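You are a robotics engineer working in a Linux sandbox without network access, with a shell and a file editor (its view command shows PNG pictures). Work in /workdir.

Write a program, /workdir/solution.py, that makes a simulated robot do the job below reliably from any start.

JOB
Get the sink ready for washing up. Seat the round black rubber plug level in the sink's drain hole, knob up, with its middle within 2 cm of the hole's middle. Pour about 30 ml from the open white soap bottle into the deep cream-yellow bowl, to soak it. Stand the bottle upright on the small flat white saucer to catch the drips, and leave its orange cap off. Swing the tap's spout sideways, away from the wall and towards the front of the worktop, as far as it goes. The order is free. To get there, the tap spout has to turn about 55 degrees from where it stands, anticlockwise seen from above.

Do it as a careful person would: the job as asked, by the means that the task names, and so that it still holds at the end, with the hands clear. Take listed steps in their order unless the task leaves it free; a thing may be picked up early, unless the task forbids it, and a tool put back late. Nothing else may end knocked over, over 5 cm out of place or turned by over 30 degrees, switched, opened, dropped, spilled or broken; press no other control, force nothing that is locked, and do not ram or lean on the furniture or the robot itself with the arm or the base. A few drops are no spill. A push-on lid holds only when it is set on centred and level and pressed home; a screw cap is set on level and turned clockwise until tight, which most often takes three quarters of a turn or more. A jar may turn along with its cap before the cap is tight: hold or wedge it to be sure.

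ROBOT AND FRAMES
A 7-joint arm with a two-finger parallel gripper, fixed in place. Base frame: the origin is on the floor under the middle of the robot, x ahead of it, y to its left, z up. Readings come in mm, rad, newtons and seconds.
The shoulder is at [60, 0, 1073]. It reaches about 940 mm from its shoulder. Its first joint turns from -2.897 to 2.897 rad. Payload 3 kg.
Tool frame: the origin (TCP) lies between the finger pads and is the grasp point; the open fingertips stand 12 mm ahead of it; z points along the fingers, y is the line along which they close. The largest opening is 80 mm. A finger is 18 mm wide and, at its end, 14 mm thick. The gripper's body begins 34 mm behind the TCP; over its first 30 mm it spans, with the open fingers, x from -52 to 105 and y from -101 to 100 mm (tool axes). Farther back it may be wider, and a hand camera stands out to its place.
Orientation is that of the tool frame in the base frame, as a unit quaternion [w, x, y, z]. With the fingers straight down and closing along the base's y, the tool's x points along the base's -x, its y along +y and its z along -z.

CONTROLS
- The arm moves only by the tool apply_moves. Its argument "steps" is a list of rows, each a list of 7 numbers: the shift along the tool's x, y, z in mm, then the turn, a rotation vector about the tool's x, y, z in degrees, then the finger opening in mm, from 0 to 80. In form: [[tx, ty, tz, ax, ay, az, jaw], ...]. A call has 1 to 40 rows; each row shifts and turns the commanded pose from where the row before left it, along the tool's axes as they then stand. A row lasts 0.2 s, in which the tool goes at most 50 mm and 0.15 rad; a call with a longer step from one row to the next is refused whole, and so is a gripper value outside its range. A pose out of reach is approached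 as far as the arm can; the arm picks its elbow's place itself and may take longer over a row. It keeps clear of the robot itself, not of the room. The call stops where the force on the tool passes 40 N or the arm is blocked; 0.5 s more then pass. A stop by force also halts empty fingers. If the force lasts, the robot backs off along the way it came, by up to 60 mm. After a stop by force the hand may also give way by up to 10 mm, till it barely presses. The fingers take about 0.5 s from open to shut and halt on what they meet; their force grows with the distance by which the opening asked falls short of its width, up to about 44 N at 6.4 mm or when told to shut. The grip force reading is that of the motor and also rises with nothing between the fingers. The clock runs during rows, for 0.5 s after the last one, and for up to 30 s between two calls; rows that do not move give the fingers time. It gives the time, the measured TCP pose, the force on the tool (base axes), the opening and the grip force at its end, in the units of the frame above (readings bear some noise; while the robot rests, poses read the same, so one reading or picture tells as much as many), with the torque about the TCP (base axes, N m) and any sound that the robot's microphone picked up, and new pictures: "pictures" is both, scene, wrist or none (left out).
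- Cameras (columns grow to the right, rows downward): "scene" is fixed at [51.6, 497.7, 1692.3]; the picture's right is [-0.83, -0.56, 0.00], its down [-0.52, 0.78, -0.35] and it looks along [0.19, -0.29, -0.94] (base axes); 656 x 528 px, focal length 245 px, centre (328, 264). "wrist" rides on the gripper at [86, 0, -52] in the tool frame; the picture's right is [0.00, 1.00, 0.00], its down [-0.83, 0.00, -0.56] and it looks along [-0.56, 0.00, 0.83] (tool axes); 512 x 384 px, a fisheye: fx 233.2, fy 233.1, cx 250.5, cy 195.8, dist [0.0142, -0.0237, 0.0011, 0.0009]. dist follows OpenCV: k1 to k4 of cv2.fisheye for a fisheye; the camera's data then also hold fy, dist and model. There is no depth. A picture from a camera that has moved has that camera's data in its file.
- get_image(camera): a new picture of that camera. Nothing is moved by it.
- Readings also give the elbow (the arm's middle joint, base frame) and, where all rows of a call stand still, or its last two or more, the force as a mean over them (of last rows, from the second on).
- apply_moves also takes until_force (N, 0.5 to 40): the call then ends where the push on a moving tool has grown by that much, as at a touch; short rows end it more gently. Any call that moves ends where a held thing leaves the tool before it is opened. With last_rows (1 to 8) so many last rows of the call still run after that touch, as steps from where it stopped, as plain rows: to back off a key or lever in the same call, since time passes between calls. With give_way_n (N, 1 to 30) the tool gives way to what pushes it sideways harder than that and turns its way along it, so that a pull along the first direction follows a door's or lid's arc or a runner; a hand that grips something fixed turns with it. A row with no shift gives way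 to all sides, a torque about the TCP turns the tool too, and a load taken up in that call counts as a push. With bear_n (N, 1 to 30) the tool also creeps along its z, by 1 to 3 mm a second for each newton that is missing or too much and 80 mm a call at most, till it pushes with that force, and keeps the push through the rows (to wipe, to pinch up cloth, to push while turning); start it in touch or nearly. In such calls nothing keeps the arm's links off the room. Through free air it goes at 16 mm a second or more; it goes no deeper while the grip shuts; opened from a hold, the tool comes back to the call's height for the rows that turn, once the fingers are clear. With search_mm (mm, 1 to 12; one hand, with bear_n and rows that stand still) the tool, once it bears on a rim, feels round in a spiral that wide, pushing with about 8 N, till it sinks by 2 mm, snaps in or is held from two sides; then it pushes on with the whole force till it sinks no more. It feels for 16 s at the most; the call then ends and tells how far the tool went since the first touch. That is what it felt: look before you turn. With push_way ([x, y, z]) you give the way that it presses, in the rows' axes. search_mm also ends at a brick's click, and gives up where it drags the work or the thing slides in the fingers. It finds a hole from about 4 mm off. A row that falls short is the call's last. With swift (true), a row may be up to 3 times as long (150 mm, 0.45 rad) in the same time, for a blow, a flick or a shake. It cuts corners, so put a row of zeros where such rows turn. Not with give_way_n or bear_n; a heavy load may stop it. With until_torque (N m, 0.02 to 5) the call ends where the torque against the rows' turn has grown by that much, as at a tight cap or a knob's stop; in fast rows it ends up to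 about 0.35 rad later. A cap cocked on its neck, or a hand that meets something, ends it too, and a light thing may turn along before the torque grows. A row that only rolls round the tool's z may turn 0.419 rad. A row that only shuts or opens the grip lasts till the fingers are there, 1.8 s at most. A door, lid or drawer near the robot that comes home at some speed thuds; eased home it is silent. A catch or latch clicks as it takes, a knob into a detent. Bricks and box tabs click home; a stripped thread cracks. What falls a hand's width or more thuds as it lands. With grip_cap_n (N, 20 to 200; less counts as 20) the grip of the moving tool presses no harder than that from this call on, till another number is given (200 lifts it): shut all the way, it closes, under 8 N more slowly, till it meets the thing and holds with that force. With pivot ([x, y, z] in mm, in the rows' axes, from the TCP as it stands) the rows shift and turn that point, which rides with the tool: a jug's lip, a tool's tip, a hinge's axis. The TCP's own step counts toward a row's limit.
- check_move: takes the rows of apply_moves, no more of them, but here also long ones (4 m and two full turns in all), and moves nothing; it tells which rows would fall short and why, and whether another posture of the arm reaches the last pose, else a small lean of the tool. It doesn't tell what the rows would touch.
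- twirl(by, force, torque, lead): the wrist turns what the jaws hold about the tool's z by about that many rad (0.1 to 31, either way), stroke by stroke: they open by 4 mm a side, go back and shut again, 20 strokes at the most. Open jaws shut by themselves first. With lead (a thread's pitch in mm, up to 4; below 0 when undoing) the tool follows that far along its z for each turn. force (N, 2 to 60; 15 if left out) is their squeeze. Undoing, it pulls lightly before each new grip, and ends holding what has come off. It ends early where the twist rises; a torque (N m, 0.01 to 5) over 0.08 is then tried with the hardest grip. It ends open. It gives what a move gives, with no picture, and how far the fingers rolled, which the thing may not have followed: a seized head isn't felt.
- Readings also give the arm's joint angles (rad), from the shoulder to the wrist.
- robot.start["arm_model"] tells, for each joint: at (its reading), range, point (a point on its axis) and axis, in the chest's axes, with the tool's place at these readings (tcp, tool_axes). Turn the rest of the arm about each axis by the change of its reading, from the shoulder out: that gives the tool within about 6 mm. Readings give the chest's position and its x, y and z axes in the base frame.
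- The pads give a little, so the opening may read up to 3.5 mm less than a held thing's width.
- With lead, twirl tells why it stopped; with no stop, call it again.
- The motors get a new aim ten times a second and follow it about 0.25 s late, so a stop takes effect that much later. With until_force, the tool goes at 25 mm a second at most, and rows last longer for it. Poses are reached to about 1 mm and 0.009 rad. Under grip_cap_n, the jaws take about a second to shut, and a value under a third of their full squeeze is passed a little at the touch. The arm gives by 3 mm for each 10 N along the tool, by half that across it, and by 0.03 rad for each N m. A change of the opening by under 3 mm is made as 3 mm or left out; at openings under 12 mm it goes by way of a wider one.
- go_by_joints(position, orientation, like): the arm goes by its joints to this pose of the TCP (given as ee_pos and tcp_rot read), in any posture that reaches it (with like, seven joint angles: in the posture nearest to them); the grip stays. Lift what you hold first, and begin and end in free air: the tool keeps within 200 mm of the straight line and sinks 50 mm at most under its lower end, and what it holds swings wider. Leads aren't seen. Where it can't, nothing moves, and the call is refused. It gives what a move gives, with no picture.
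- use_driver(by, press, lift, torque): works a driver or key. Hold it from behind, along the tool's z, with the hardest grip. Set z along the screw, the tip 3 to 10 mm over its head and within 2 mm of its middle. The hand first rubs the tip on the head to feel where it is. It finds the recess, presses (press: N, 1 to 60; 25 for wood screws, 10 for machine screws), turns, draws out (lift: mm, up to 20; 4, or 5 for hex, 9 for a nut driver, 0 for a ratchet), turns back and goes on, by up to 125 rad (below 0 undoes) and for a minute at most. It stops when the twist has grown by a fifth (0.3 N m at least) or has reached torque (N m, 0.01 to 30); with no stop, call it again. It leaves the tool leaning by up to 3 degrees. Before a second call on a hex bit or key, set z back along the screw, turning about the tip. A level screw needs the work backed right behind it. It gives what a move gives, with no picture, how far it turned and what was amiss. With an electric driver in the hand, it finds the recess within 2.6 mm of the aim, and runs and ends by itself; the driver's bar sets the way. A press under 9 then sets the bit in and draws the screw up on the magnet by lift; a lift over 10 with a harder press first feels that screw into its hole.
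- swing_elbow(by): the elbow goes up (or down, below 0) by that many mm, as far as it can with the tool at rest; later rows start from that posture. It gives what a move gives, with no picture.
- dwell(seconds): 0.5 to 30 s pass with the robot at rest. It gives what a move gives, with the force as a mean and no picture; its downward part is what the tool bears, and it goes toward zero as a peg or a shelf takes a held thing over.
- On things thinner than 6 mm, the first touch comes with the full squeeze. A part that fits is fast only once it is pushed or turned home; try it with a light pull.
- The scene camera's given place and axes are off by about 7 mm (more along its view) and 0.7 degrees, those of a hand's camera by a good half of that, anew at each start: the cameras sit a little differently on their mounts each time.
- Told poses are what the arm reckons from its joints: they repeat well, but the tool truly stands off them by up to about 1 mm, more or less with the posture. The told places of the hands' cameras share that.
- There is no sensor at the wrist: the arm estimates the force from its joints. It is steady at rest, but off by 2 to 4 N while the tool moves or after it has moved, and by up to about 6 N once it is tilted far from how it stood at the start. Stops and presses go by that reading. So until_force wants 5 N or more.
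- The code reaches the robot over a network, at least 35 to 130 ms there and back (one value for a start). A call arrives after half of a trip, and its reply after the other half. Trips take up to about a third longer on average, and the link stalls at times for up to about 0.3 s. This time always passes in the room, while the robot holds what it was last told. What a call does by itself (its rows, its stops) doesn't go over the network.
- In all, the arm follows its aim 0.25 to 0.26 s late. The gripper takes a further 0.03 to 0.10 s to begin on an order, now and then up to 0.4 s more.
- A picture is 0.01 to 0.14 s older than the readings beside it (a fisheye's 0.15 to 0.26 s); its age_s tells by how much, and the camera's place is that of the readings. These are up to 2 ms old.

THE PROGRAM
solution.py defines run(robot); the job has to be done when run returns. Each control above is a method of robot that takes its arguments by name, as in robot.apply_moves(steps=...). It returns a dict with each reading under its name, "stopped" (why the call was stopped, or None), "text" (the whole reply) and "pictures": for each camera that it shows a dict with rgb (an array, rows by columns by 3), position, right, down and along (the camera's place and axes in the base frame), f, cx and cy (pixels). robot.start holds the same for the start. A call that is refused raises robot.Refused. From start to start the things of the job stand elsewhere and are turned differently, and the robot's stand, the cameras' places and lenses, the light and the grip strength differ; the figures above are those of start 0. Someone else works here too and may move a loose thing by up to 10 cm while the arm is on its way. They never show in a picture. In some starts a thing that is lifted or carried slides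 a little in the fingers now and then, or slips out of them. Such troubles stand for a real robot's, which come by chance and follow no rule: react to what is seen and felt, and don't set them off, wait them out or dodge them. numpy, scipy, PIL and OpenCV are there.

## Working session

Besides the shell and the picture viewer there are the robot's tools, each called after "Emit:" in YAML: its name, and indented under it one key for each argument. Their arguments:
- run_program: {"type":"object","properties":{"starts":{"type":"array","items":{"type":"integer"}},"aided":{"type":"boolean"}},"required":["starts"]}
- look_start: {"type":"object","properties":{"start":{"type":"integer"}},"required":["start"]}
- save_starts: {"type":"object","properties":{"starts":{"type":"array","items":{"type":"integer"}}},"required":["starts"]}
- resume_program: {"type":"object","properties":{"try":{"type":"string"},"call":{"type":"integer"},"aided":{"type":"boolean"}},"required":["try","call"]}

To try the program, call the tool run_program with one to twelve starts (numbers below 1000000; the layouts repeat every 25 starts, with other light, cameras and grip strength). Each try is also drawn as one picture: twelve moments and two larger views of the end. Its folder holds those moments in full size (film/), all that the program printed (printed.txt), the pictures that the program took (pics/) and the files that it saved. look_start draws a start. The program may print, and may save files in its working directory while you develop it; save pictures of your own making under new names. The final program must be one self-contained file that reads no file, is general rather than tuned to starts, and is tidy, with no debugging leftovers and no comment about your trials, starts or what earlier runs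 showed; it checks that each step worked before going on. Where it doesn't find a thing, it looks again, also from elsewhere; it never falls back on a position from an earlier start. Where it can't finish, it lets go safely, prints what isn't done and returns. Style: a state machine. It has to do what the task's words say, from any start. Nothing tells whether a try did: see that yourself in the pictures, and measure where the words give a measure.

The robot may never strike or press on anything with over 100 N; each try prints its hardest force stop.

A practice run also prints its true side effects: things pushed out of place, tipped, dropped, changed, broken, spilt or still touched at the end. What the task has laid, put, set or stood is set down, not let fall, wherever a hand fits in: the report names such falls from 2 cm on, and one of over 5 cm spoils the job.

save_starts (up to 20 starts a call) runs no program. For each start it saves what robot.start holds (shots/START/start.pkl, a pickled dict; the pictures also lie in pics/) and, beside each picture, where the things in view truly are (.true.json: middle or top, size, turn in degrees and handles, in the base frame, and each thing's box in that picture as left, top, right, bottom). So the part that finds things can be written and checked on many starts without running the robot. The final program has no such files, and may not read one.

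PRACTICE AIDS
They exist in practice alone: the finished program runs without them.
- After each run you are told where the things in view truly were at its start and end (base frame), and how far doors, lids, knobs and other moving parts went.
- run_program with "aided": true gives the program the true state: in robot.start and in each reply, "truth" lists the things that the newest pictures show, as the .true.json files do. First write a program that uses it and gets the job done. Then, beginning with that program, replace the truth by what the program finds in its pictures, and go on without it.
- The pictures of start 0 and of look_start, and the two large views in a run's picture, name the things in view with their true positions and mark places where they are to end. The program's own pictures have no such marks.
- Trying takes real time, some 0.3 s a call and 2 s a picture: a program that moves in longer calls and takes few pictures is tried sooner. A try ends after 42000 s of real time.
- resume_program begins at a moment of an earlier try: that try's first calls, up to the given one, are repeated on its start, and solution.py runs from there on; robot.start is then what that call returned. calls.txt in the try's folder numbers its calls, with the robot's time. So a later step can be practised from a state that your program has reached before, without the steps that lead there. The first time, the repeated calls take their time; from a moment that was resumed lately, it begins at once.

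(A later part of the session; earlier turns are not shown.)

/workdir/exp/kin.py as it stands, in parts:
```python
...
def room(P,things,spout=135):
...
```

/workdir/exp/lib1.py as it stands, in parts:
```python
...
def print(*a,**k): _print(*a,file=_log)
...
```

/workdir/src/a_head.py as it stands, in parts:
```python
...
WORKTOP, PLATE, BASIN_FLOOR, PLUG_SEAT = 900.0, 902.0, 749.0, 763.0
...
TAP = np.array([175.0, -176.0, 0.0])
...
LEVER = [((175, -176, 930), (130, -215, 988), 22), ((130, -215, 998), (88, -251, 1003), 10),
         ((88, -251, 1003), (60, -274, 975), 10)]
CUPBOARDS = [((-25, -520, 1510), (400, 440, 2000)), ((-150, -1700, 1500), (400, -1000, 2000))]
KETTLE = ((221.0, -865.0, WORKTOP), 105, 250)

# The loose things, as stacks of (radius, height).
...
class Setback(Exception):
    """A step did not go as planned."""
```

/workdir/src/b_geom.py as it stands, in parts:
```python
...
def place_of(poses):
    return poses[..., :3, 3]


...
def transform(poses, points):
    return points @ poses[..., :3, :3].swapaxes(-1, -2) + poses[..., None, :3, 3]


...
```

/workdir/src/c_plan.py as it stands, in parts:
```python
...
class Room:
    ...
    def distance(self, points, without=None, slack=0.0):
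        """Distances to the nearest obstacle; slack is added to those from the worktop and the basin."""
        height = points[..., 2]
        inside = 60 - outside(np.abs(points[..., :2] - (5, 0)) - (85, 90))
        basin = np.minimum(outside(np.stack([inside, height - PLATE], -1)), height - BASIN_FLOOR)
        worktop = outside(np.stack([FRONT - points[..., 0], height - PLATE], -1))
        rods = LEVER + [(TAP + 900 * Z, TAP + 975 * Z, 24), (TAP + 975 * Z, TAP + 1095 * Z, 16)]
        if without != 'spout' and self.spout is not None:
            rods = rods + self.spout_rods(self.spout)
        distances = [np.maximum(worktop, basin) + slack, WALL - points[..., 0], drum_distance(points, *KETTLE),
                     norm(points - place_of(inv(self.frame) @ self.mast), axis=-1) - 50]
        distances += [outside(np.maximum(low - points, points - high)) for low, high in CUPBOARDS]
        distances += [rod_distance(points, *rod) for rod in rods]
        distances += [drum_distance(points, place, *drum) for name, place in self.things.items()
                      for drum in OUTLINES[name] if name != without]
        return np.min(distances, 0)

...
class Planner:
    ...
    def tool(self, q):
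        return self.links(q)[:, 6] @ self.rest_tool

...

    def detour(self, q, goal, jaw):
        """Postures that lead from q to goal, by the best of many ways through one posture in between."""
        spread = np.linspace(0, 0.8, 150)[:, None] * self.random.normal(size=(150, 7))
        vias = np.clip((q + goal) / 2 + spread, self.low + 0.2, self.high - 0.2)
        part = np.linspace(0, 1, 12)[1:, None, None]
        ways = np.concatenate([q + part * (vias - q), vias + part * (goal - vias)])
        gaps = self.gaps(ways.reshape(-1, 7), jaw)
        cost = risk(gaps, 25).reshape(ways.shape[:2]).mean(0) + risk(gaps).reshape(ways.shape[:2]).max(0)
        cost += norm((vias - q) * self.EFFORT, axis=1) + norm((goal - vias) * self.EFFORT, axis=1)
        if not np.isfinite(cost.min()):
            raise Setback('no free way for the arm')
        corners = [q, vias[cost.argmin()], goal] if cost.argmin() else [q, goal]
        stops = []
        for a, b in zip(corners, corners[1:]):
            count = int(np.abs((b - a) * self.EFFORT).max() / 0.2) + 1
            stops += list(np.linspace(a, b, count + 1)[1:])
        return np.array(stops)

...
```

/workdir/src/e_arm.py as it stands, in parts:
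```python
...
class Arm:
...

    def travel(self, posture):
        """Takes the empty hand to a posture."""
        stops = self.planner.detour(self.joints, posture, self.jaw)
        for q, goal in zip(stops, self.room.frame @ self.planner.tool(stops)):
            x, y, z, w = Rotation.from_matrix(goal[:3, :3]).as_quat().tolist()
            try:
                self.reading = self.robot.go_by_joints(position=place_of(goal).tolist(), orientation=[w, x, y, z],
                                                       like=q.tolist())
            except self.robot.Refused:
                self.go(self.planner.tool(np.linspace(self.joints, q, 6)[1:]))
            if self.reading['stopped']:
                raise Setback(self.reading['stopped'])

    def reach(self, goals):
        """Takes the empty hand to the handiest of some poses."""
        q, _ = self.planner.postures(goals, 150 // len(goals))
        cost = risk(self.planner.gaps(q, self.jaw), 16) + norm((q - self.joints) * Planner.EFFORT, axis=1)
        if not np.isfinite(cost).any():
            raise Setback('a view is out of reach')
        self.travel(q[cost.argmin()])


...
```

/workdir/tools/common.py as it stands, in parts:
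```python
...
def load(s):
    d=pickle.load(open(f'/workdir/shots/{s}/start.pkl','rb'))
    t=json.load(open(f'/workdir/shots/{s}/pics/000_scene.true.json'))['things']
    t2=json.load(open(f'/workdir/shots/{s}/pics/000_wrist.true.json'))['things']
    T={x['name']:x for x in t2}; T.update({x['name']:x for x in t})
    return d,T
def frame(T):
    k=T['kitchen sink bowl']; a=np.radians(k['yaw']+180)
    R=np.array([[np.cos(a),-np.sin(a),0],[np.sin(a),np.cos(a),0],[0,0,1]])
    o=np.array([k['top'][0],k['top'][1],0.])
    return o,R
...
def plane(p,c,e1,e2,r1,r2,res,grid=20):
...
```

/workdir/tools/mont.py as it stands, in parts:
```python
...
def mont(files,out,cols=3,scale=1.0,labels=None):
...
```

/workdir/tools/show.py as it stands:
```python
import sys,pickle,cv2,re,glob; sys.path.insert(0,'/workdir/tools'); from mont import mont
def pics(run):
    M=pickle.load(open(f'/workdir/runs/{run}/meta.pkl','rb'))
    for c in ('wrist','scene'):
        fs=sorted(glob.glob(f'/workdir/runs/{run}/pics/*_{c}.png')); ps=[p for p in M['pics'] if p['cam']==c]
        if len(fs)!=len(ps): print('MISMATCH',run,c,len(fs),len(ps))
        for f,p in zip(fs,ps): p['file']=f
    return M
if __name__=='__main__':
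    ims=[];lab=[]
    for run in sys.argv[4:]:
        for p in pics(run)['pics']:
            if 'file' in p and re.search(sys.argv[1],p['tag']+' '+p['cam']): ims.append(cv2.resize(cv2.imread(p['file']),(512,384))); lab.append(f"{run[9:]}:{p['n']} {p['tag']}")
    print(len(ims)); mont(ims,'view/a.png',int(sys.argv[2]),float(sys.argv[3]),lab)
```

View /workdir/view/a.png

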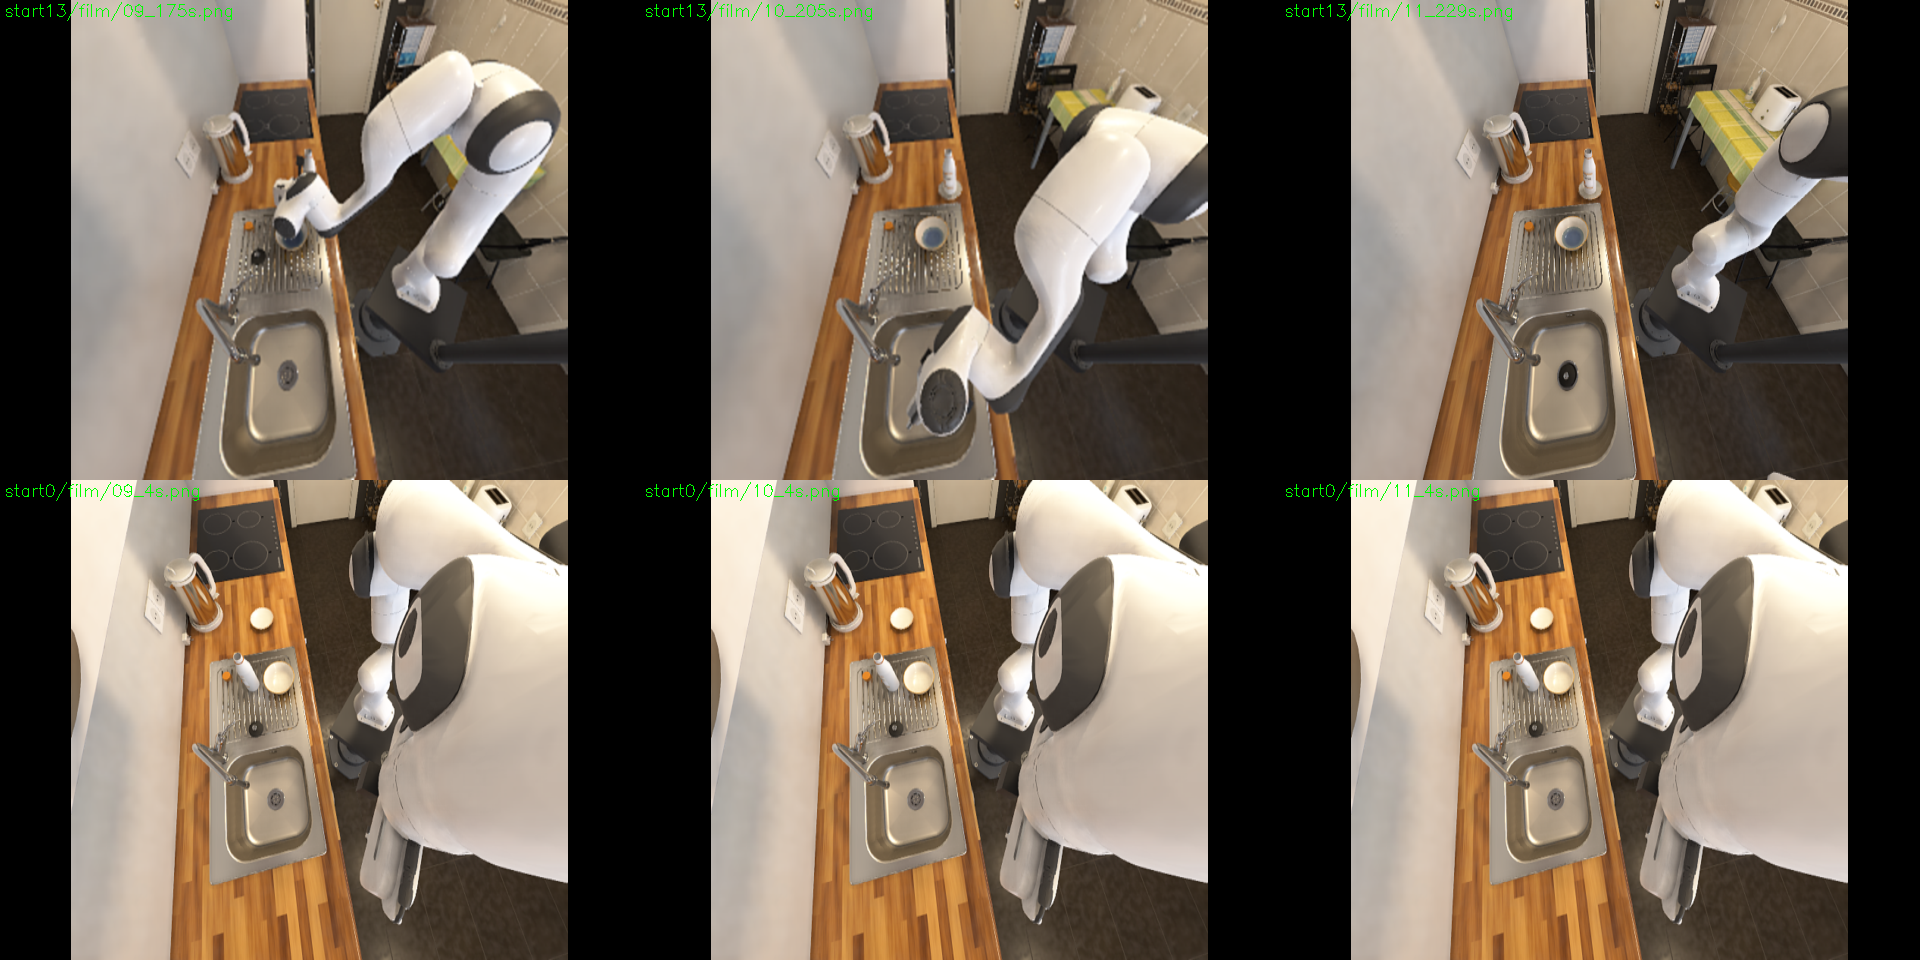

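```bash
cd /workdir && python - <<'EOF'
import sys,cv2,numpy as np
sys.path.insert(0,'tools'); from show import pics; from mont import mont; from common import *
ims=[]
for run in ('013_start13','013_start6','013_start4'):
    M=pics(run); p=[p for p in M['pics'] if p['cam']=='scene'][1]; p['rgb']=cv2.imread(p['file'])[...,::-1].copy()
    print(p['position'],p['along'])
    ims.append(plane(p,(0,0,740),(1,0,0),(0,1,0),(-400,300),(-200,600),1.2,100))
mont(ims,'view/a.png',3,1.0)
for s in range(0,25,3):
    d,T=load(s); print(s,np.round(d['pictures']['scene']['position']),np.round(d['pictures']['scene']['along'],2),d['ee_pos'])
EOF
```

```text
[ 222.6  496.6 1533.1] [ 0.3191 -0.4123 -0.8533]
[ 399.4  495.7 1533.1] [-0.0705 -0.525  -0.8482]
[  54.3  498.6 1533.3] [ 0.528  -0.1772 -0.8305]
0 [  52.  498. 1692.] [ 0.19 -0.29 -0.94] [45.9, 451.8, 1352.4]
3 [ 402. -647. 1533.] [ 0.17  0.42 -0.89] [393.7, 168.1, 1376.5]
6 [ 399.  496. 1533.] [-0.07 -0.52 -0.85] [300.0, 358.8, 1303.3]
9 [ 401.  644. 1535.] [ 0.1  -0.77 -0.63] [252.6, -460.4, 1332.1]
12 [  53.  496. 1693.] [ 0.32 -0.45 -0.83] [526.2, -66.8, 1310.6]
15 [ 223.  498. 1533.] [ 0.38 -0.27 -0.89] [246.5, 310.1, 1289.8]
18 [  55.  501. 1533.] [ 0.58  0.08 -0.81] [508.4, 88.2, 1309.4]
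21 [ 223. -494. 1695.] [ 0.32  0.73 -0.61] [220.2, 363.5, 1300.0]
24 [  54.  500. 1533.] [ 0.52 -0.03 -0.85] [283.7, 308.3, 1386.9]
```

View /workdir/view/a.png

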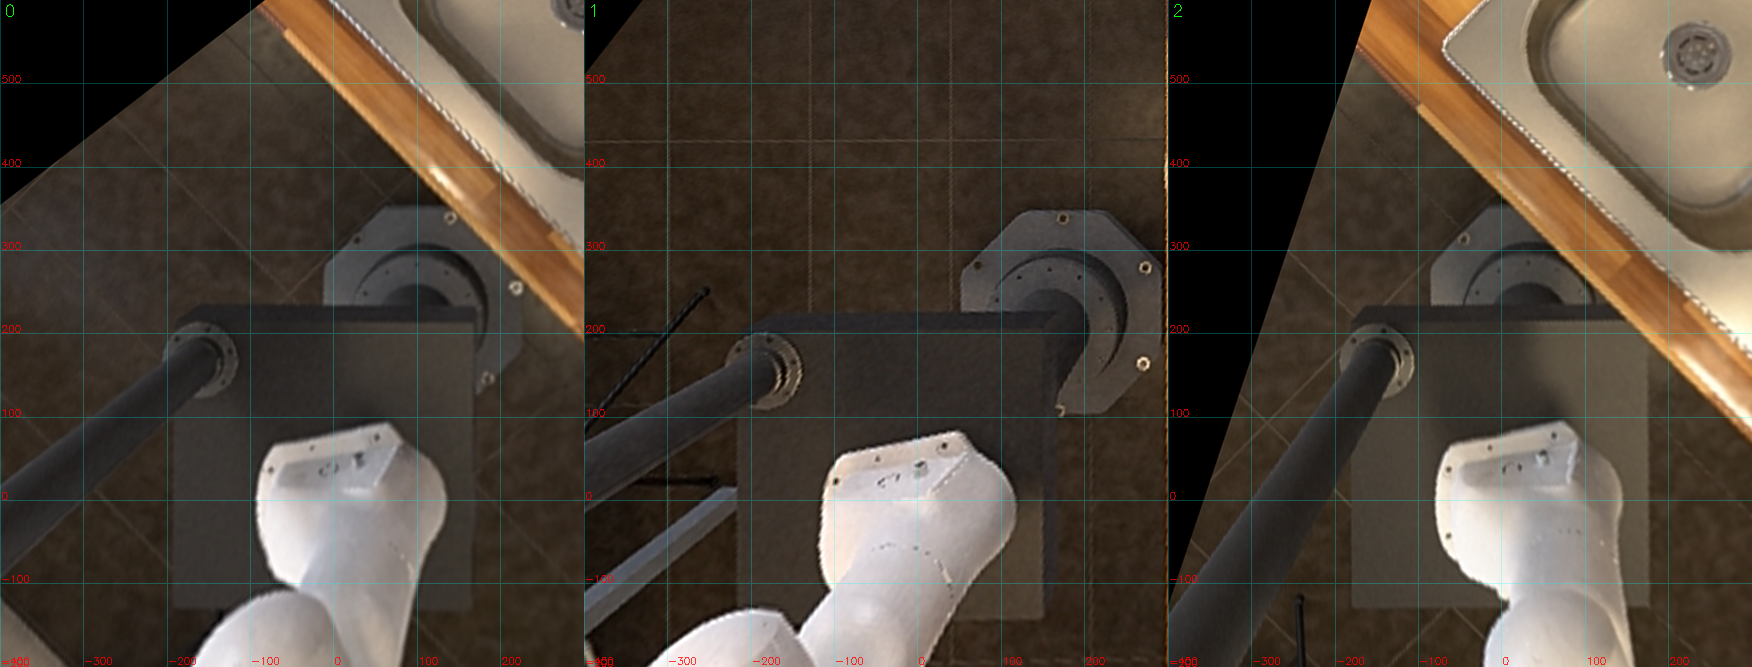

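```bash
cd /workdir && python - <<'EOF'
import sys,cv2,numpy as np
sys.path.insert(0,'tools'); from show import pics; from mont import mont; from common import *
ims=[];lab=[]
for s in range(25):
    d,T=load(s); p=d['pictures']['scene']
    print(s,np.round(p['position']),end='; ')
    if s in (3,21,9,12,1,2,5,7,8,10): ims.append(plane(p,(0,0,805),(1,0,0),(0,1,0),(-400,300),(-400,400),2,100)); lab.append('%d %s'%(s,np.round(p['position'])))
mont(ims,'view/a.png',5,1.0,lab)
EOF
```

```text
0 [  52.  498. 1692.]; 1 [  54.  500. 1693.]; 2 [ 219.  500. 1692.]; 3 [ 402. -647. 1533.]; 4 [  54.  499. 1533.]; 5 [ 400. -493. 1696.]; 6 [ 399.  496. 1533.]; 7 [  52. -648. 1692.]; 8 [ 224.  496. 1534.]; 9 [ 401.  644. 1535.]; 10 [  55.  500. 1533.]; 11 [ 223.  498. 1693.]; 12 [  53.  496. 1693.]; 13 [ 223.  497. 1533.]; 14 [  55.  498. 1534.]; 15 [ 223.  498. 1533.]; 16 [ 401. -646. 1533.]; 17 [ 402.  497. 1533.]; 18 [  55.  501. 1533.]; 19 [  53.  500. 1693.]; 20 [ 222.  498. 1692.]; 21 [ 223. -494. 1695.]; 22 [  55.  500. 1533.]; 23 [  54.  497. 1693.]; 24 [  54.  500. 1533.]; 
```

View /workdir/view/a.png

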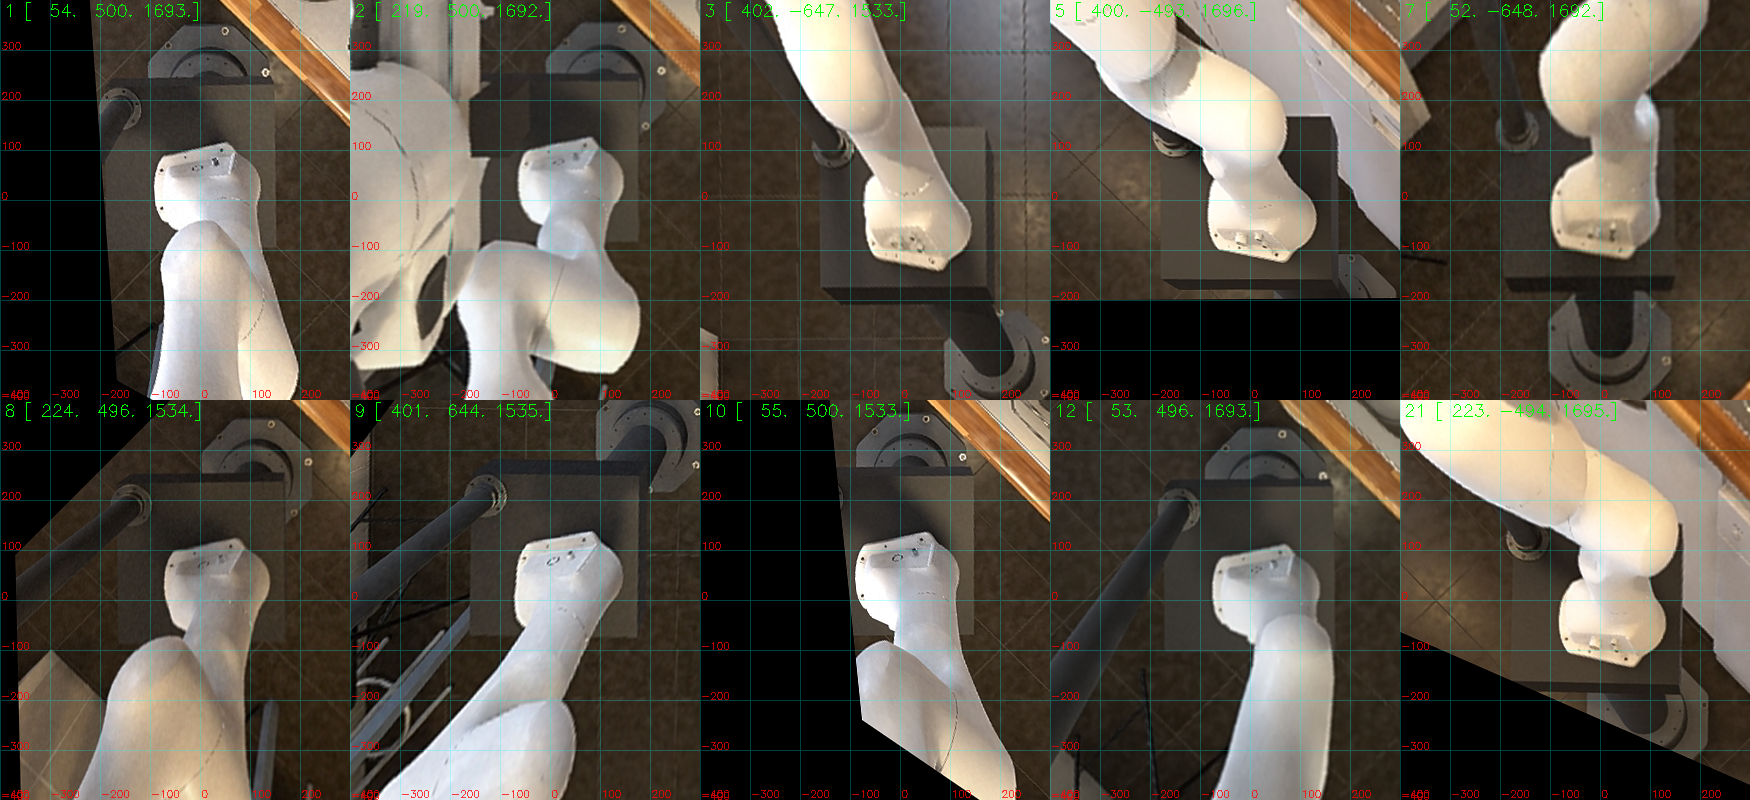

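```bash
cd /workdir && python - <<'EOF'
s=open('src/a_head.py').read()
s=s.replace("KETTLE = ((221.0, -865.0, WORKTOP), 105, 250)","KETTLE = ((221.0, -865.0, WORKTOP), 105, 250)\nPOST = np.array([(-162.0, 160.0, 740.0), (-162.0, 160.0, 1800.0)])  # On the robot's table, in the base frame.")
open('src/a_head.py','w').write(s)
s=open('src/c_plan.py').read()
s=s.replace("rods = LEVER + [(TAP + 900 * Z, TAP + 975 * Z, 24), (TAP + 975 * Z, TAP + 1095 * Z, 16)]",
"rods = LEVER + [(TAP + 900 * Z, TAP + 975 * Z, 24), (TAP + 975 * Z, TAP + 1095 * Z, 16),\n                        (*transform(inv(self.frame), POST), 35)]")
s=s.replace('def detour(self, q, goal, jaw):','def detour(self, q, goal, jaw, least_spread):').replace("np.linspace(0, 0.8, 150)[:, None]","np.linspace(least_spread, 0.8, 150)[:, None]")
s=s.replace("corners = [q, vias[cost.argmin()], goal] if cost.argmin() else [q, goal]","corners = [q, vias[cost.argmin()], goal] if spread[cost.argmin()].any() else [q, goal]")
open('src/c_plan.py','w').write(s)
s=open('src/e_arm.py').read()
old=s[s.index("    def travel(self, posture):"):s.index("    def reach(self, goals):")]
new='''    def travel(self, posture):
        """Takes the empty hand to a posture, by another way if the robot refuses one."""
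        for least_spread in (0.0, 0.15, 0.3, 0.3):
            try:
                for q in self.planner.detour(self.joints, posture, self.jaw, least_spread):
                    self.swing(q)
                return
            except self.robot.Refused:
                continue
        raise Setback('no free way for the arm')

    def swing(self, q):
        goal = self.room.frame @ self.planner.tool(q[None])[0]
        orientation = np.roll(Rotation.from_matrix(goal[:3, :3]).as_quat(), 1)
        self.reading = self.robot.go_by_joints(position=place_of(goal).tolist(), orientation=orientation.tolist(),
                                               like=q.tolist())
        if self.reading['stopped']:
            raise Setback(self.reading['stopped'])

'''
s=s.replace(old,new); open('src/e_arm.py','w').write(s)
EOF
for s in 4 11 13 20; do grep TILT runs/013_start$s/log.txt | awk '$7>300 || $5>3 {printf "%s/%s:%s,%s ",$2,$3,$5,$7}'; echo; done
python - <<'EOF'
import sys,cv2,numpy as np,re
sys.path.insert(0,'tools'); from show import pics; from mont import mont; from common import *
ims=[];lab=[]
for run in ('013_start4','013_start11','013_start13'):
    M=pics(run); K=M['frame']; n=0
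    W=[p for p in M['pics'] if p['cam']=='wrist']
    S=[p for p in W if p['tag'].startswith('pour') and p.get('tilt',0)>50][-21:-2:1]
    S=S[:12]+[p for p in W if p['tag'].startswith('back')][-3:-2]+[p for p in W if p['tag'] in('pool1',)]
    for p in S:
        p['rgb']=cv2.imread(p['file'])[...,::-1].copy(); c=np.array(p['T']['yellow cereal bowl']['centre']); c[2]=910
        ims.append(plane(p,c,(1,0,0),(0,1,0),(-65,65),(-65,65),0.5,0)); lab.append(run[9:]+' '+p['tag'])
mont(ims,'view/a.png',7,1.0,lab)
EOF
```

```text
84.0/83:0.0,316 85.5/85:0.0,588 87.0/86:4.6,2709 87.0/86:6.5,2570 87.0/86:6.4,2529 87.5/87:15.3,3120 87.5/87:21.9,4292 88.0/87:21.8,3683 88.0/87:21.6,3453 88.5/88:34.0,5674 88.5/88:36.2,5607 89.0/88:3.5,3549 89.0/88:0.0,3042 89.5/88:0.0,2474 89.5/89:0.0,2390 90.0/90:44.6,7118 90.0/89:0.0,1448 90.5/90:45.3,6140 90.5/90:0.0,4190 90.5/90:0.0,1859 90.5/90:0.0,2432 90.5/90:0.0,2872 87.0/86:46.9,4164 
73.5/74:0.0,586 75.0/75:0.0,725 76.5/77:0.0,1119 78.0/78:0.0,2056 79.5/80:0.0,4144 81.0/81:0.0,8059 82.5/83:12.7,11204 82.5/83:25.3,11078 82.5/83:25.6,11168 83.0/83:25.4,11201 83.0/83:25.6,11205 83.5/84:35.7,12983 83.5/84:35.6,13043 84.0/84:35.5,13078 84.0/84:35.5,12960 84.5/85:38.4,14062 84.5/85:38.4,14040 85.0/85:40.9,14136 85.0/85:41.5,14269 85.5/86:41.8,14064 85.5/86:42.7,14230 86.0/86:42.9,14552 86.0/86:42.9,14556 86.0/87:43.7,14433 86.0/86:43.7,13530 86.0/86:43.7,13356 82.5/83:45.1,9082 79.5/80:45.6,5930 76.5/77:44.9,4423 70.5/71:43.5,4250 62/62:40.7,4346 50/50:35.8,2827 25/25:13.4,0 
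78.0/77:0.0,964 79.5/79:0.0,1365 81.0/80:0.0,2877 82.5/81:4.9,6091 82.5/82:11.0,6147 82.5/82:11.1,6148 83.0/82:14.8,7529 83.0/82:14.8,7514 83.5/83:15.7,7287 83.5/83:16.6,8347 84.0/83:29.5,8836 84.0/83:30.0,9449 84.5/83:30.4,9540 84.5/84:36.1,10572 85.0/84:37.4,10467 85.0/84:38.5,10329 85.5/84:38.4,10279 85.5/85:40.3,10675 86.0/85:30.3,9613 86.0/85:33.8,8822 86.0/85:35.3,8414 86.0/85:35.9,8293 86.0/85:35.3,7171 82.5/82:46.5,5247 79.5/79:33.3,283 76.5/76:32.5,0 70.5/70:30.0,0 62/61:25.1,0 50/49:14.3,0 
76.5/77:0.0,1054 78.0/78:0.0,985 79.5/79:0.0,921 81.0/81:0.6,879 82.5/82:1.0,610 84.0/85:33.0,11178 84.0/84:39.3,11720 84.0/84:40.6,11483 84.5/85:42.0,11831 84.5/85:42.9,11438 85.0/85:43.7,12131 85.0/85:45.3,11605 85.5/85:45.5,11042 85.5/86:28.3,10499 86.0/86:45.1,12021 86.0/86:30.0,9851 86.5/87:44.9,11760 86.5/87:30.6,9923 87.0/87:44.9,12192 87.0/88:32.3,10078 87.5/88:44.3,11341 87.5/87:44.2,11471 87.5/88:32.7,9772 87.5/88:32.9,9750 87.5/88:33.0,9636 84.0/84:45.8,4208 81.0/81:35.6,1002 78.0/78:34.2,123 72.0/72:31.2,9 62/62:25.4,0 50/50:17.3,0 
```

View /workdir/view/a.png

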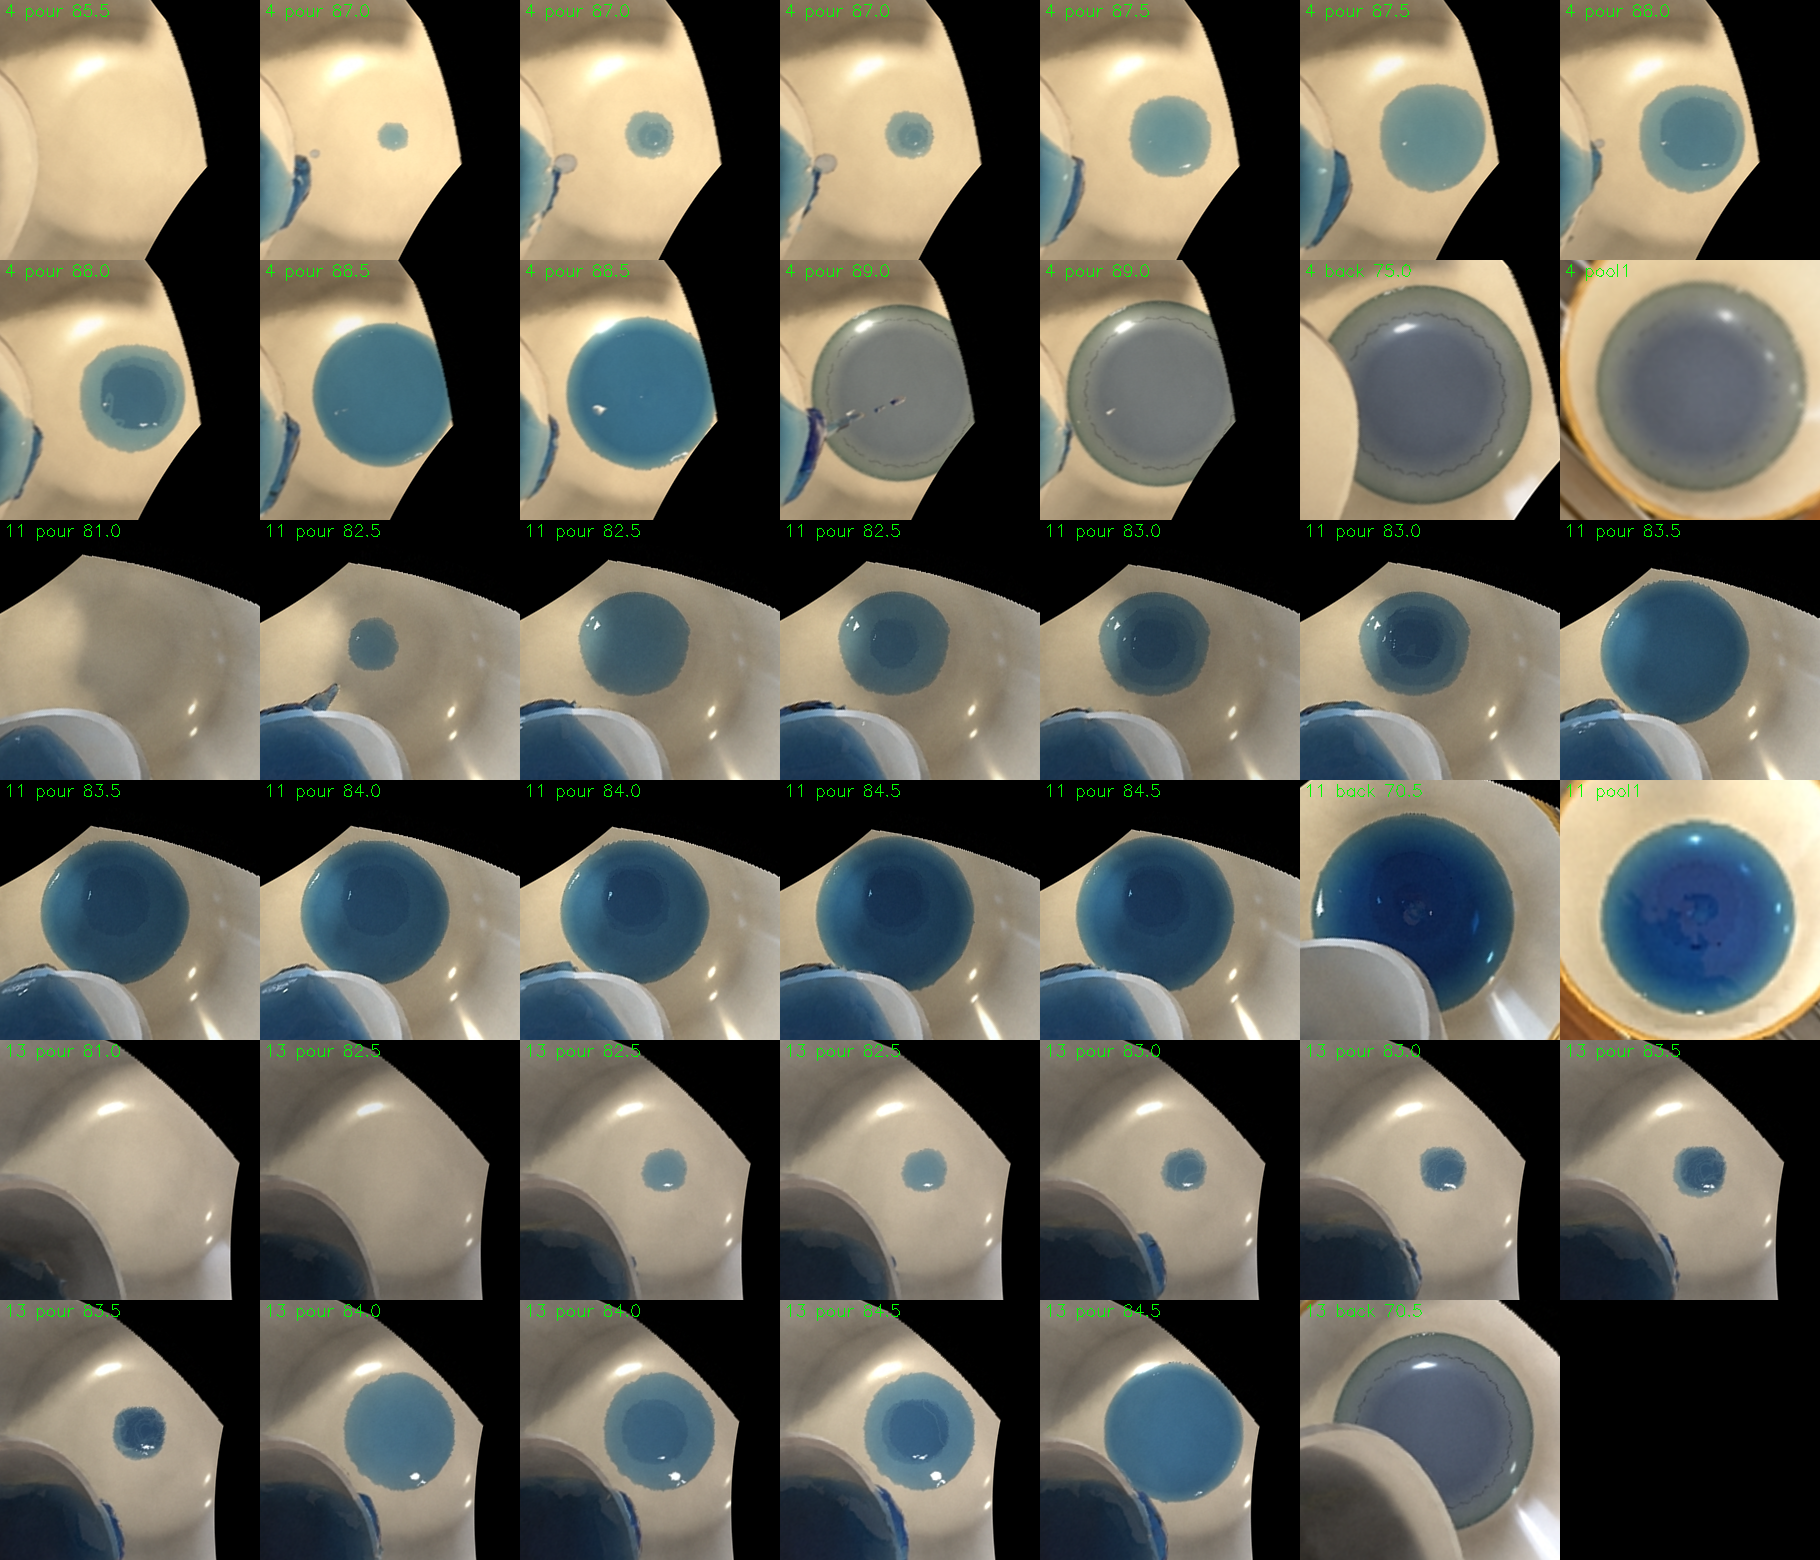

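```bash
cd /workdir && python tools/show.py '^(plug|spout|final).*wrist' 6 0.63 013_start11
```

```text
22
```

View /workdir/view/a.png

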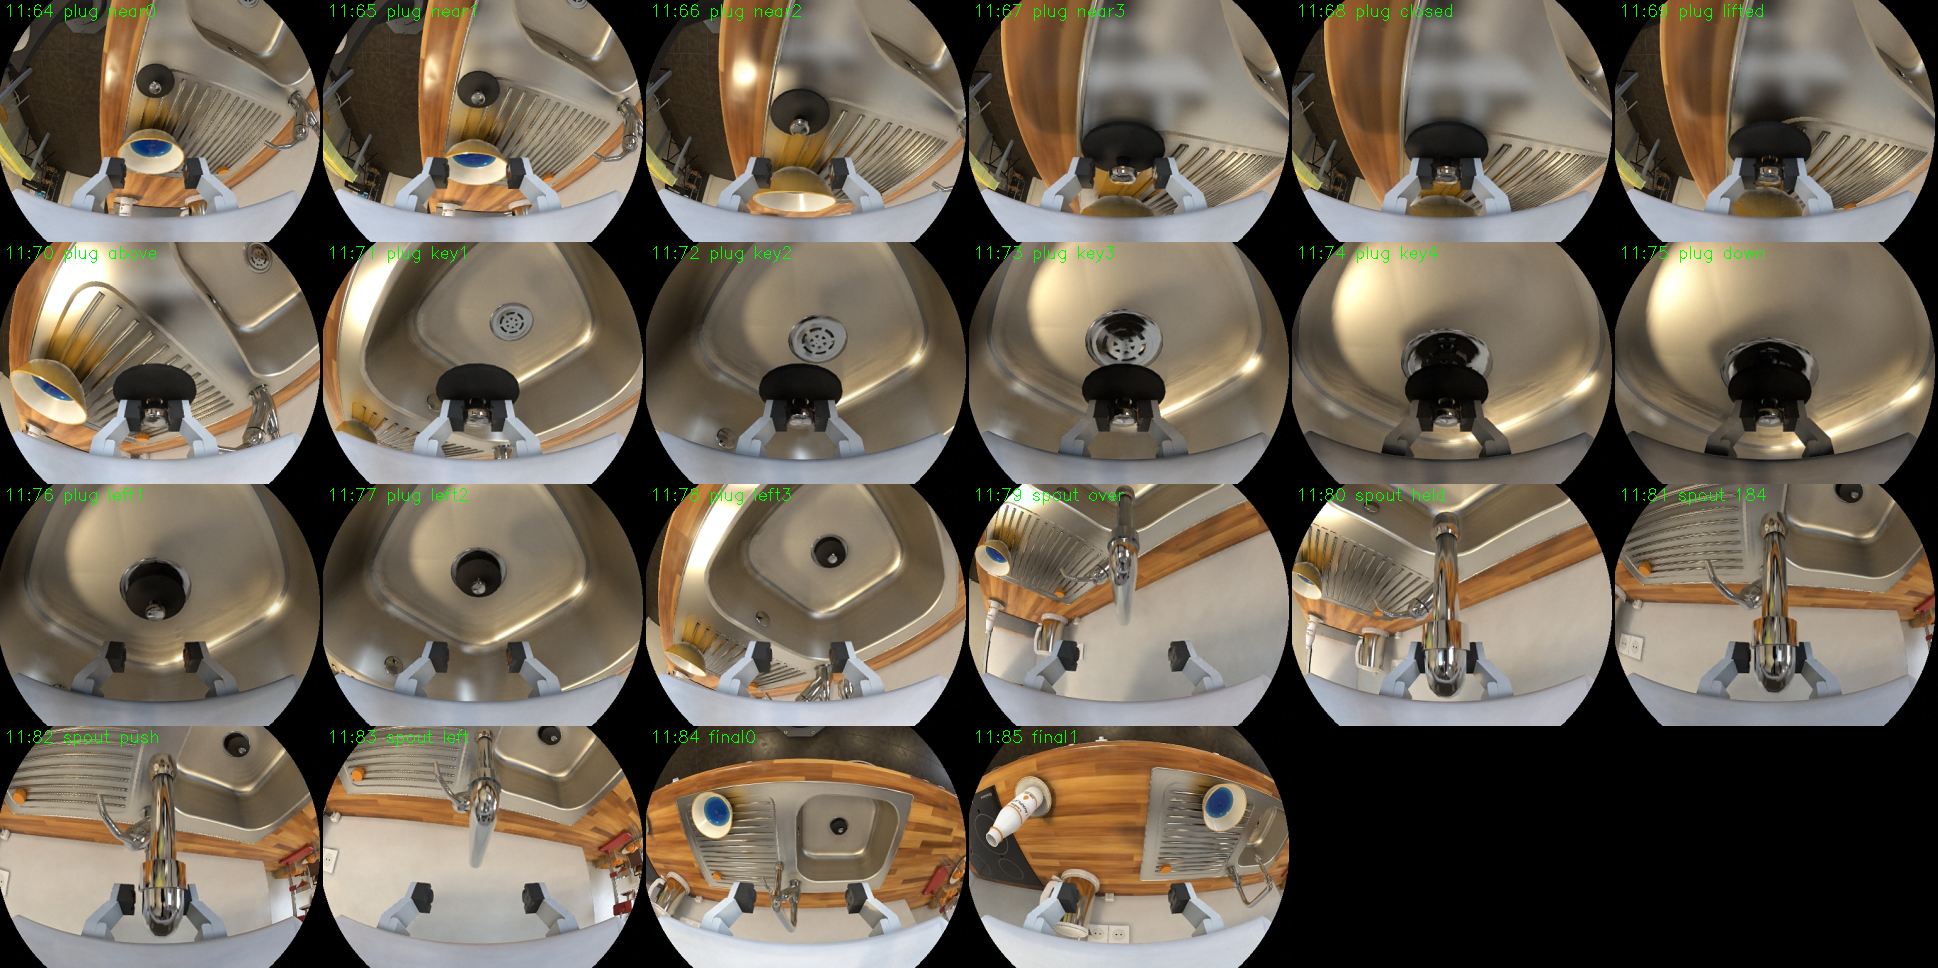

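```bash
cd /workdir && ls pics start0/pics; python -c "
import cv2
a=cv2.imread('start0/pics/000_wrist.png'); b=cv2.imread('start0/pics/000_scene.png'); print(a.shape,b.shape)
import sys; sys.path.insert(0,'tools'); from mont import mont
mont([a,b],'view/a.png',2,1.4)"; python - <<'EOF'
import json
for x in json.load(open('/workdir/shots/6/pics/000_scene.true.json'))['things']: print(x)
print([k for k in json.load(open('/workdir/shots/6/pics/000_scene.true.json'))])
EOF
```

```text
pics:

start0/pics:
000_scene.json
000_scene.png
000_wrist.json
000_wrist.png
(384, 512, 3) (528, 656, 3)
{'name': 'sink plug', 'centre': [606.0, 42.0, 915.0], 'size': [64.0, 64.0, 27.0], 'yaw': -22.0, 'tilt': 0, 'foot_top_z': [902.0, 929.0], 'handles': [[606.0, 42.0, 924.0]], 'box': [216, 243, 242, 265]}
{'name': 'kitchen sink bowl', 'top': [588.0, 372.0, 749.0], 'size': [260.0, 270.0], 'yaw': -180.0}
{'name': 'dish soap bottle', 'centre': [729.0, 47.0, 996.0], 'size': [60.0, 60.0, 188.0], 'yaw': 129.0, 'tilt': 0, 'foot_top_z': [902.0, 1090.0], 'box': [131, 206, 192, 271]}
{'name': 'yellow cereal bowl', 'centre': [598.0, -116.0, 932.0], 'size': [140.0, 140.0, 59.0], 'yaw': -57.0, 'tilt': 0, 'foot_top_z': [902.0, 961.0], 'box': [202, 176, 254, 218]}
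{'name': 'saucer', 'centre': [577.0, -538.0, 912.0], 'size': [124.0, 124.0, 24.0], 'yaw': -71.0, 'tilt': 0, 'foot_top_z': [900.0, 924.0], 'box': [224, 106, 260, 128]}
{'name': 'tap spout', 'centre': [709.0, 251.0, 1085.0], 'handles': [[700.0, 260.0, 1113.0]], 'moves': 'turns', 'axis': [0.0, 0.0, 1.0], 'pivot': [763.0, 196.0, 1002.0], 'now': 20.0, 'shut_open': [-10.0, 75.0], 'box': [97, 274, 199, 363]}
['time_s', 'things']
```

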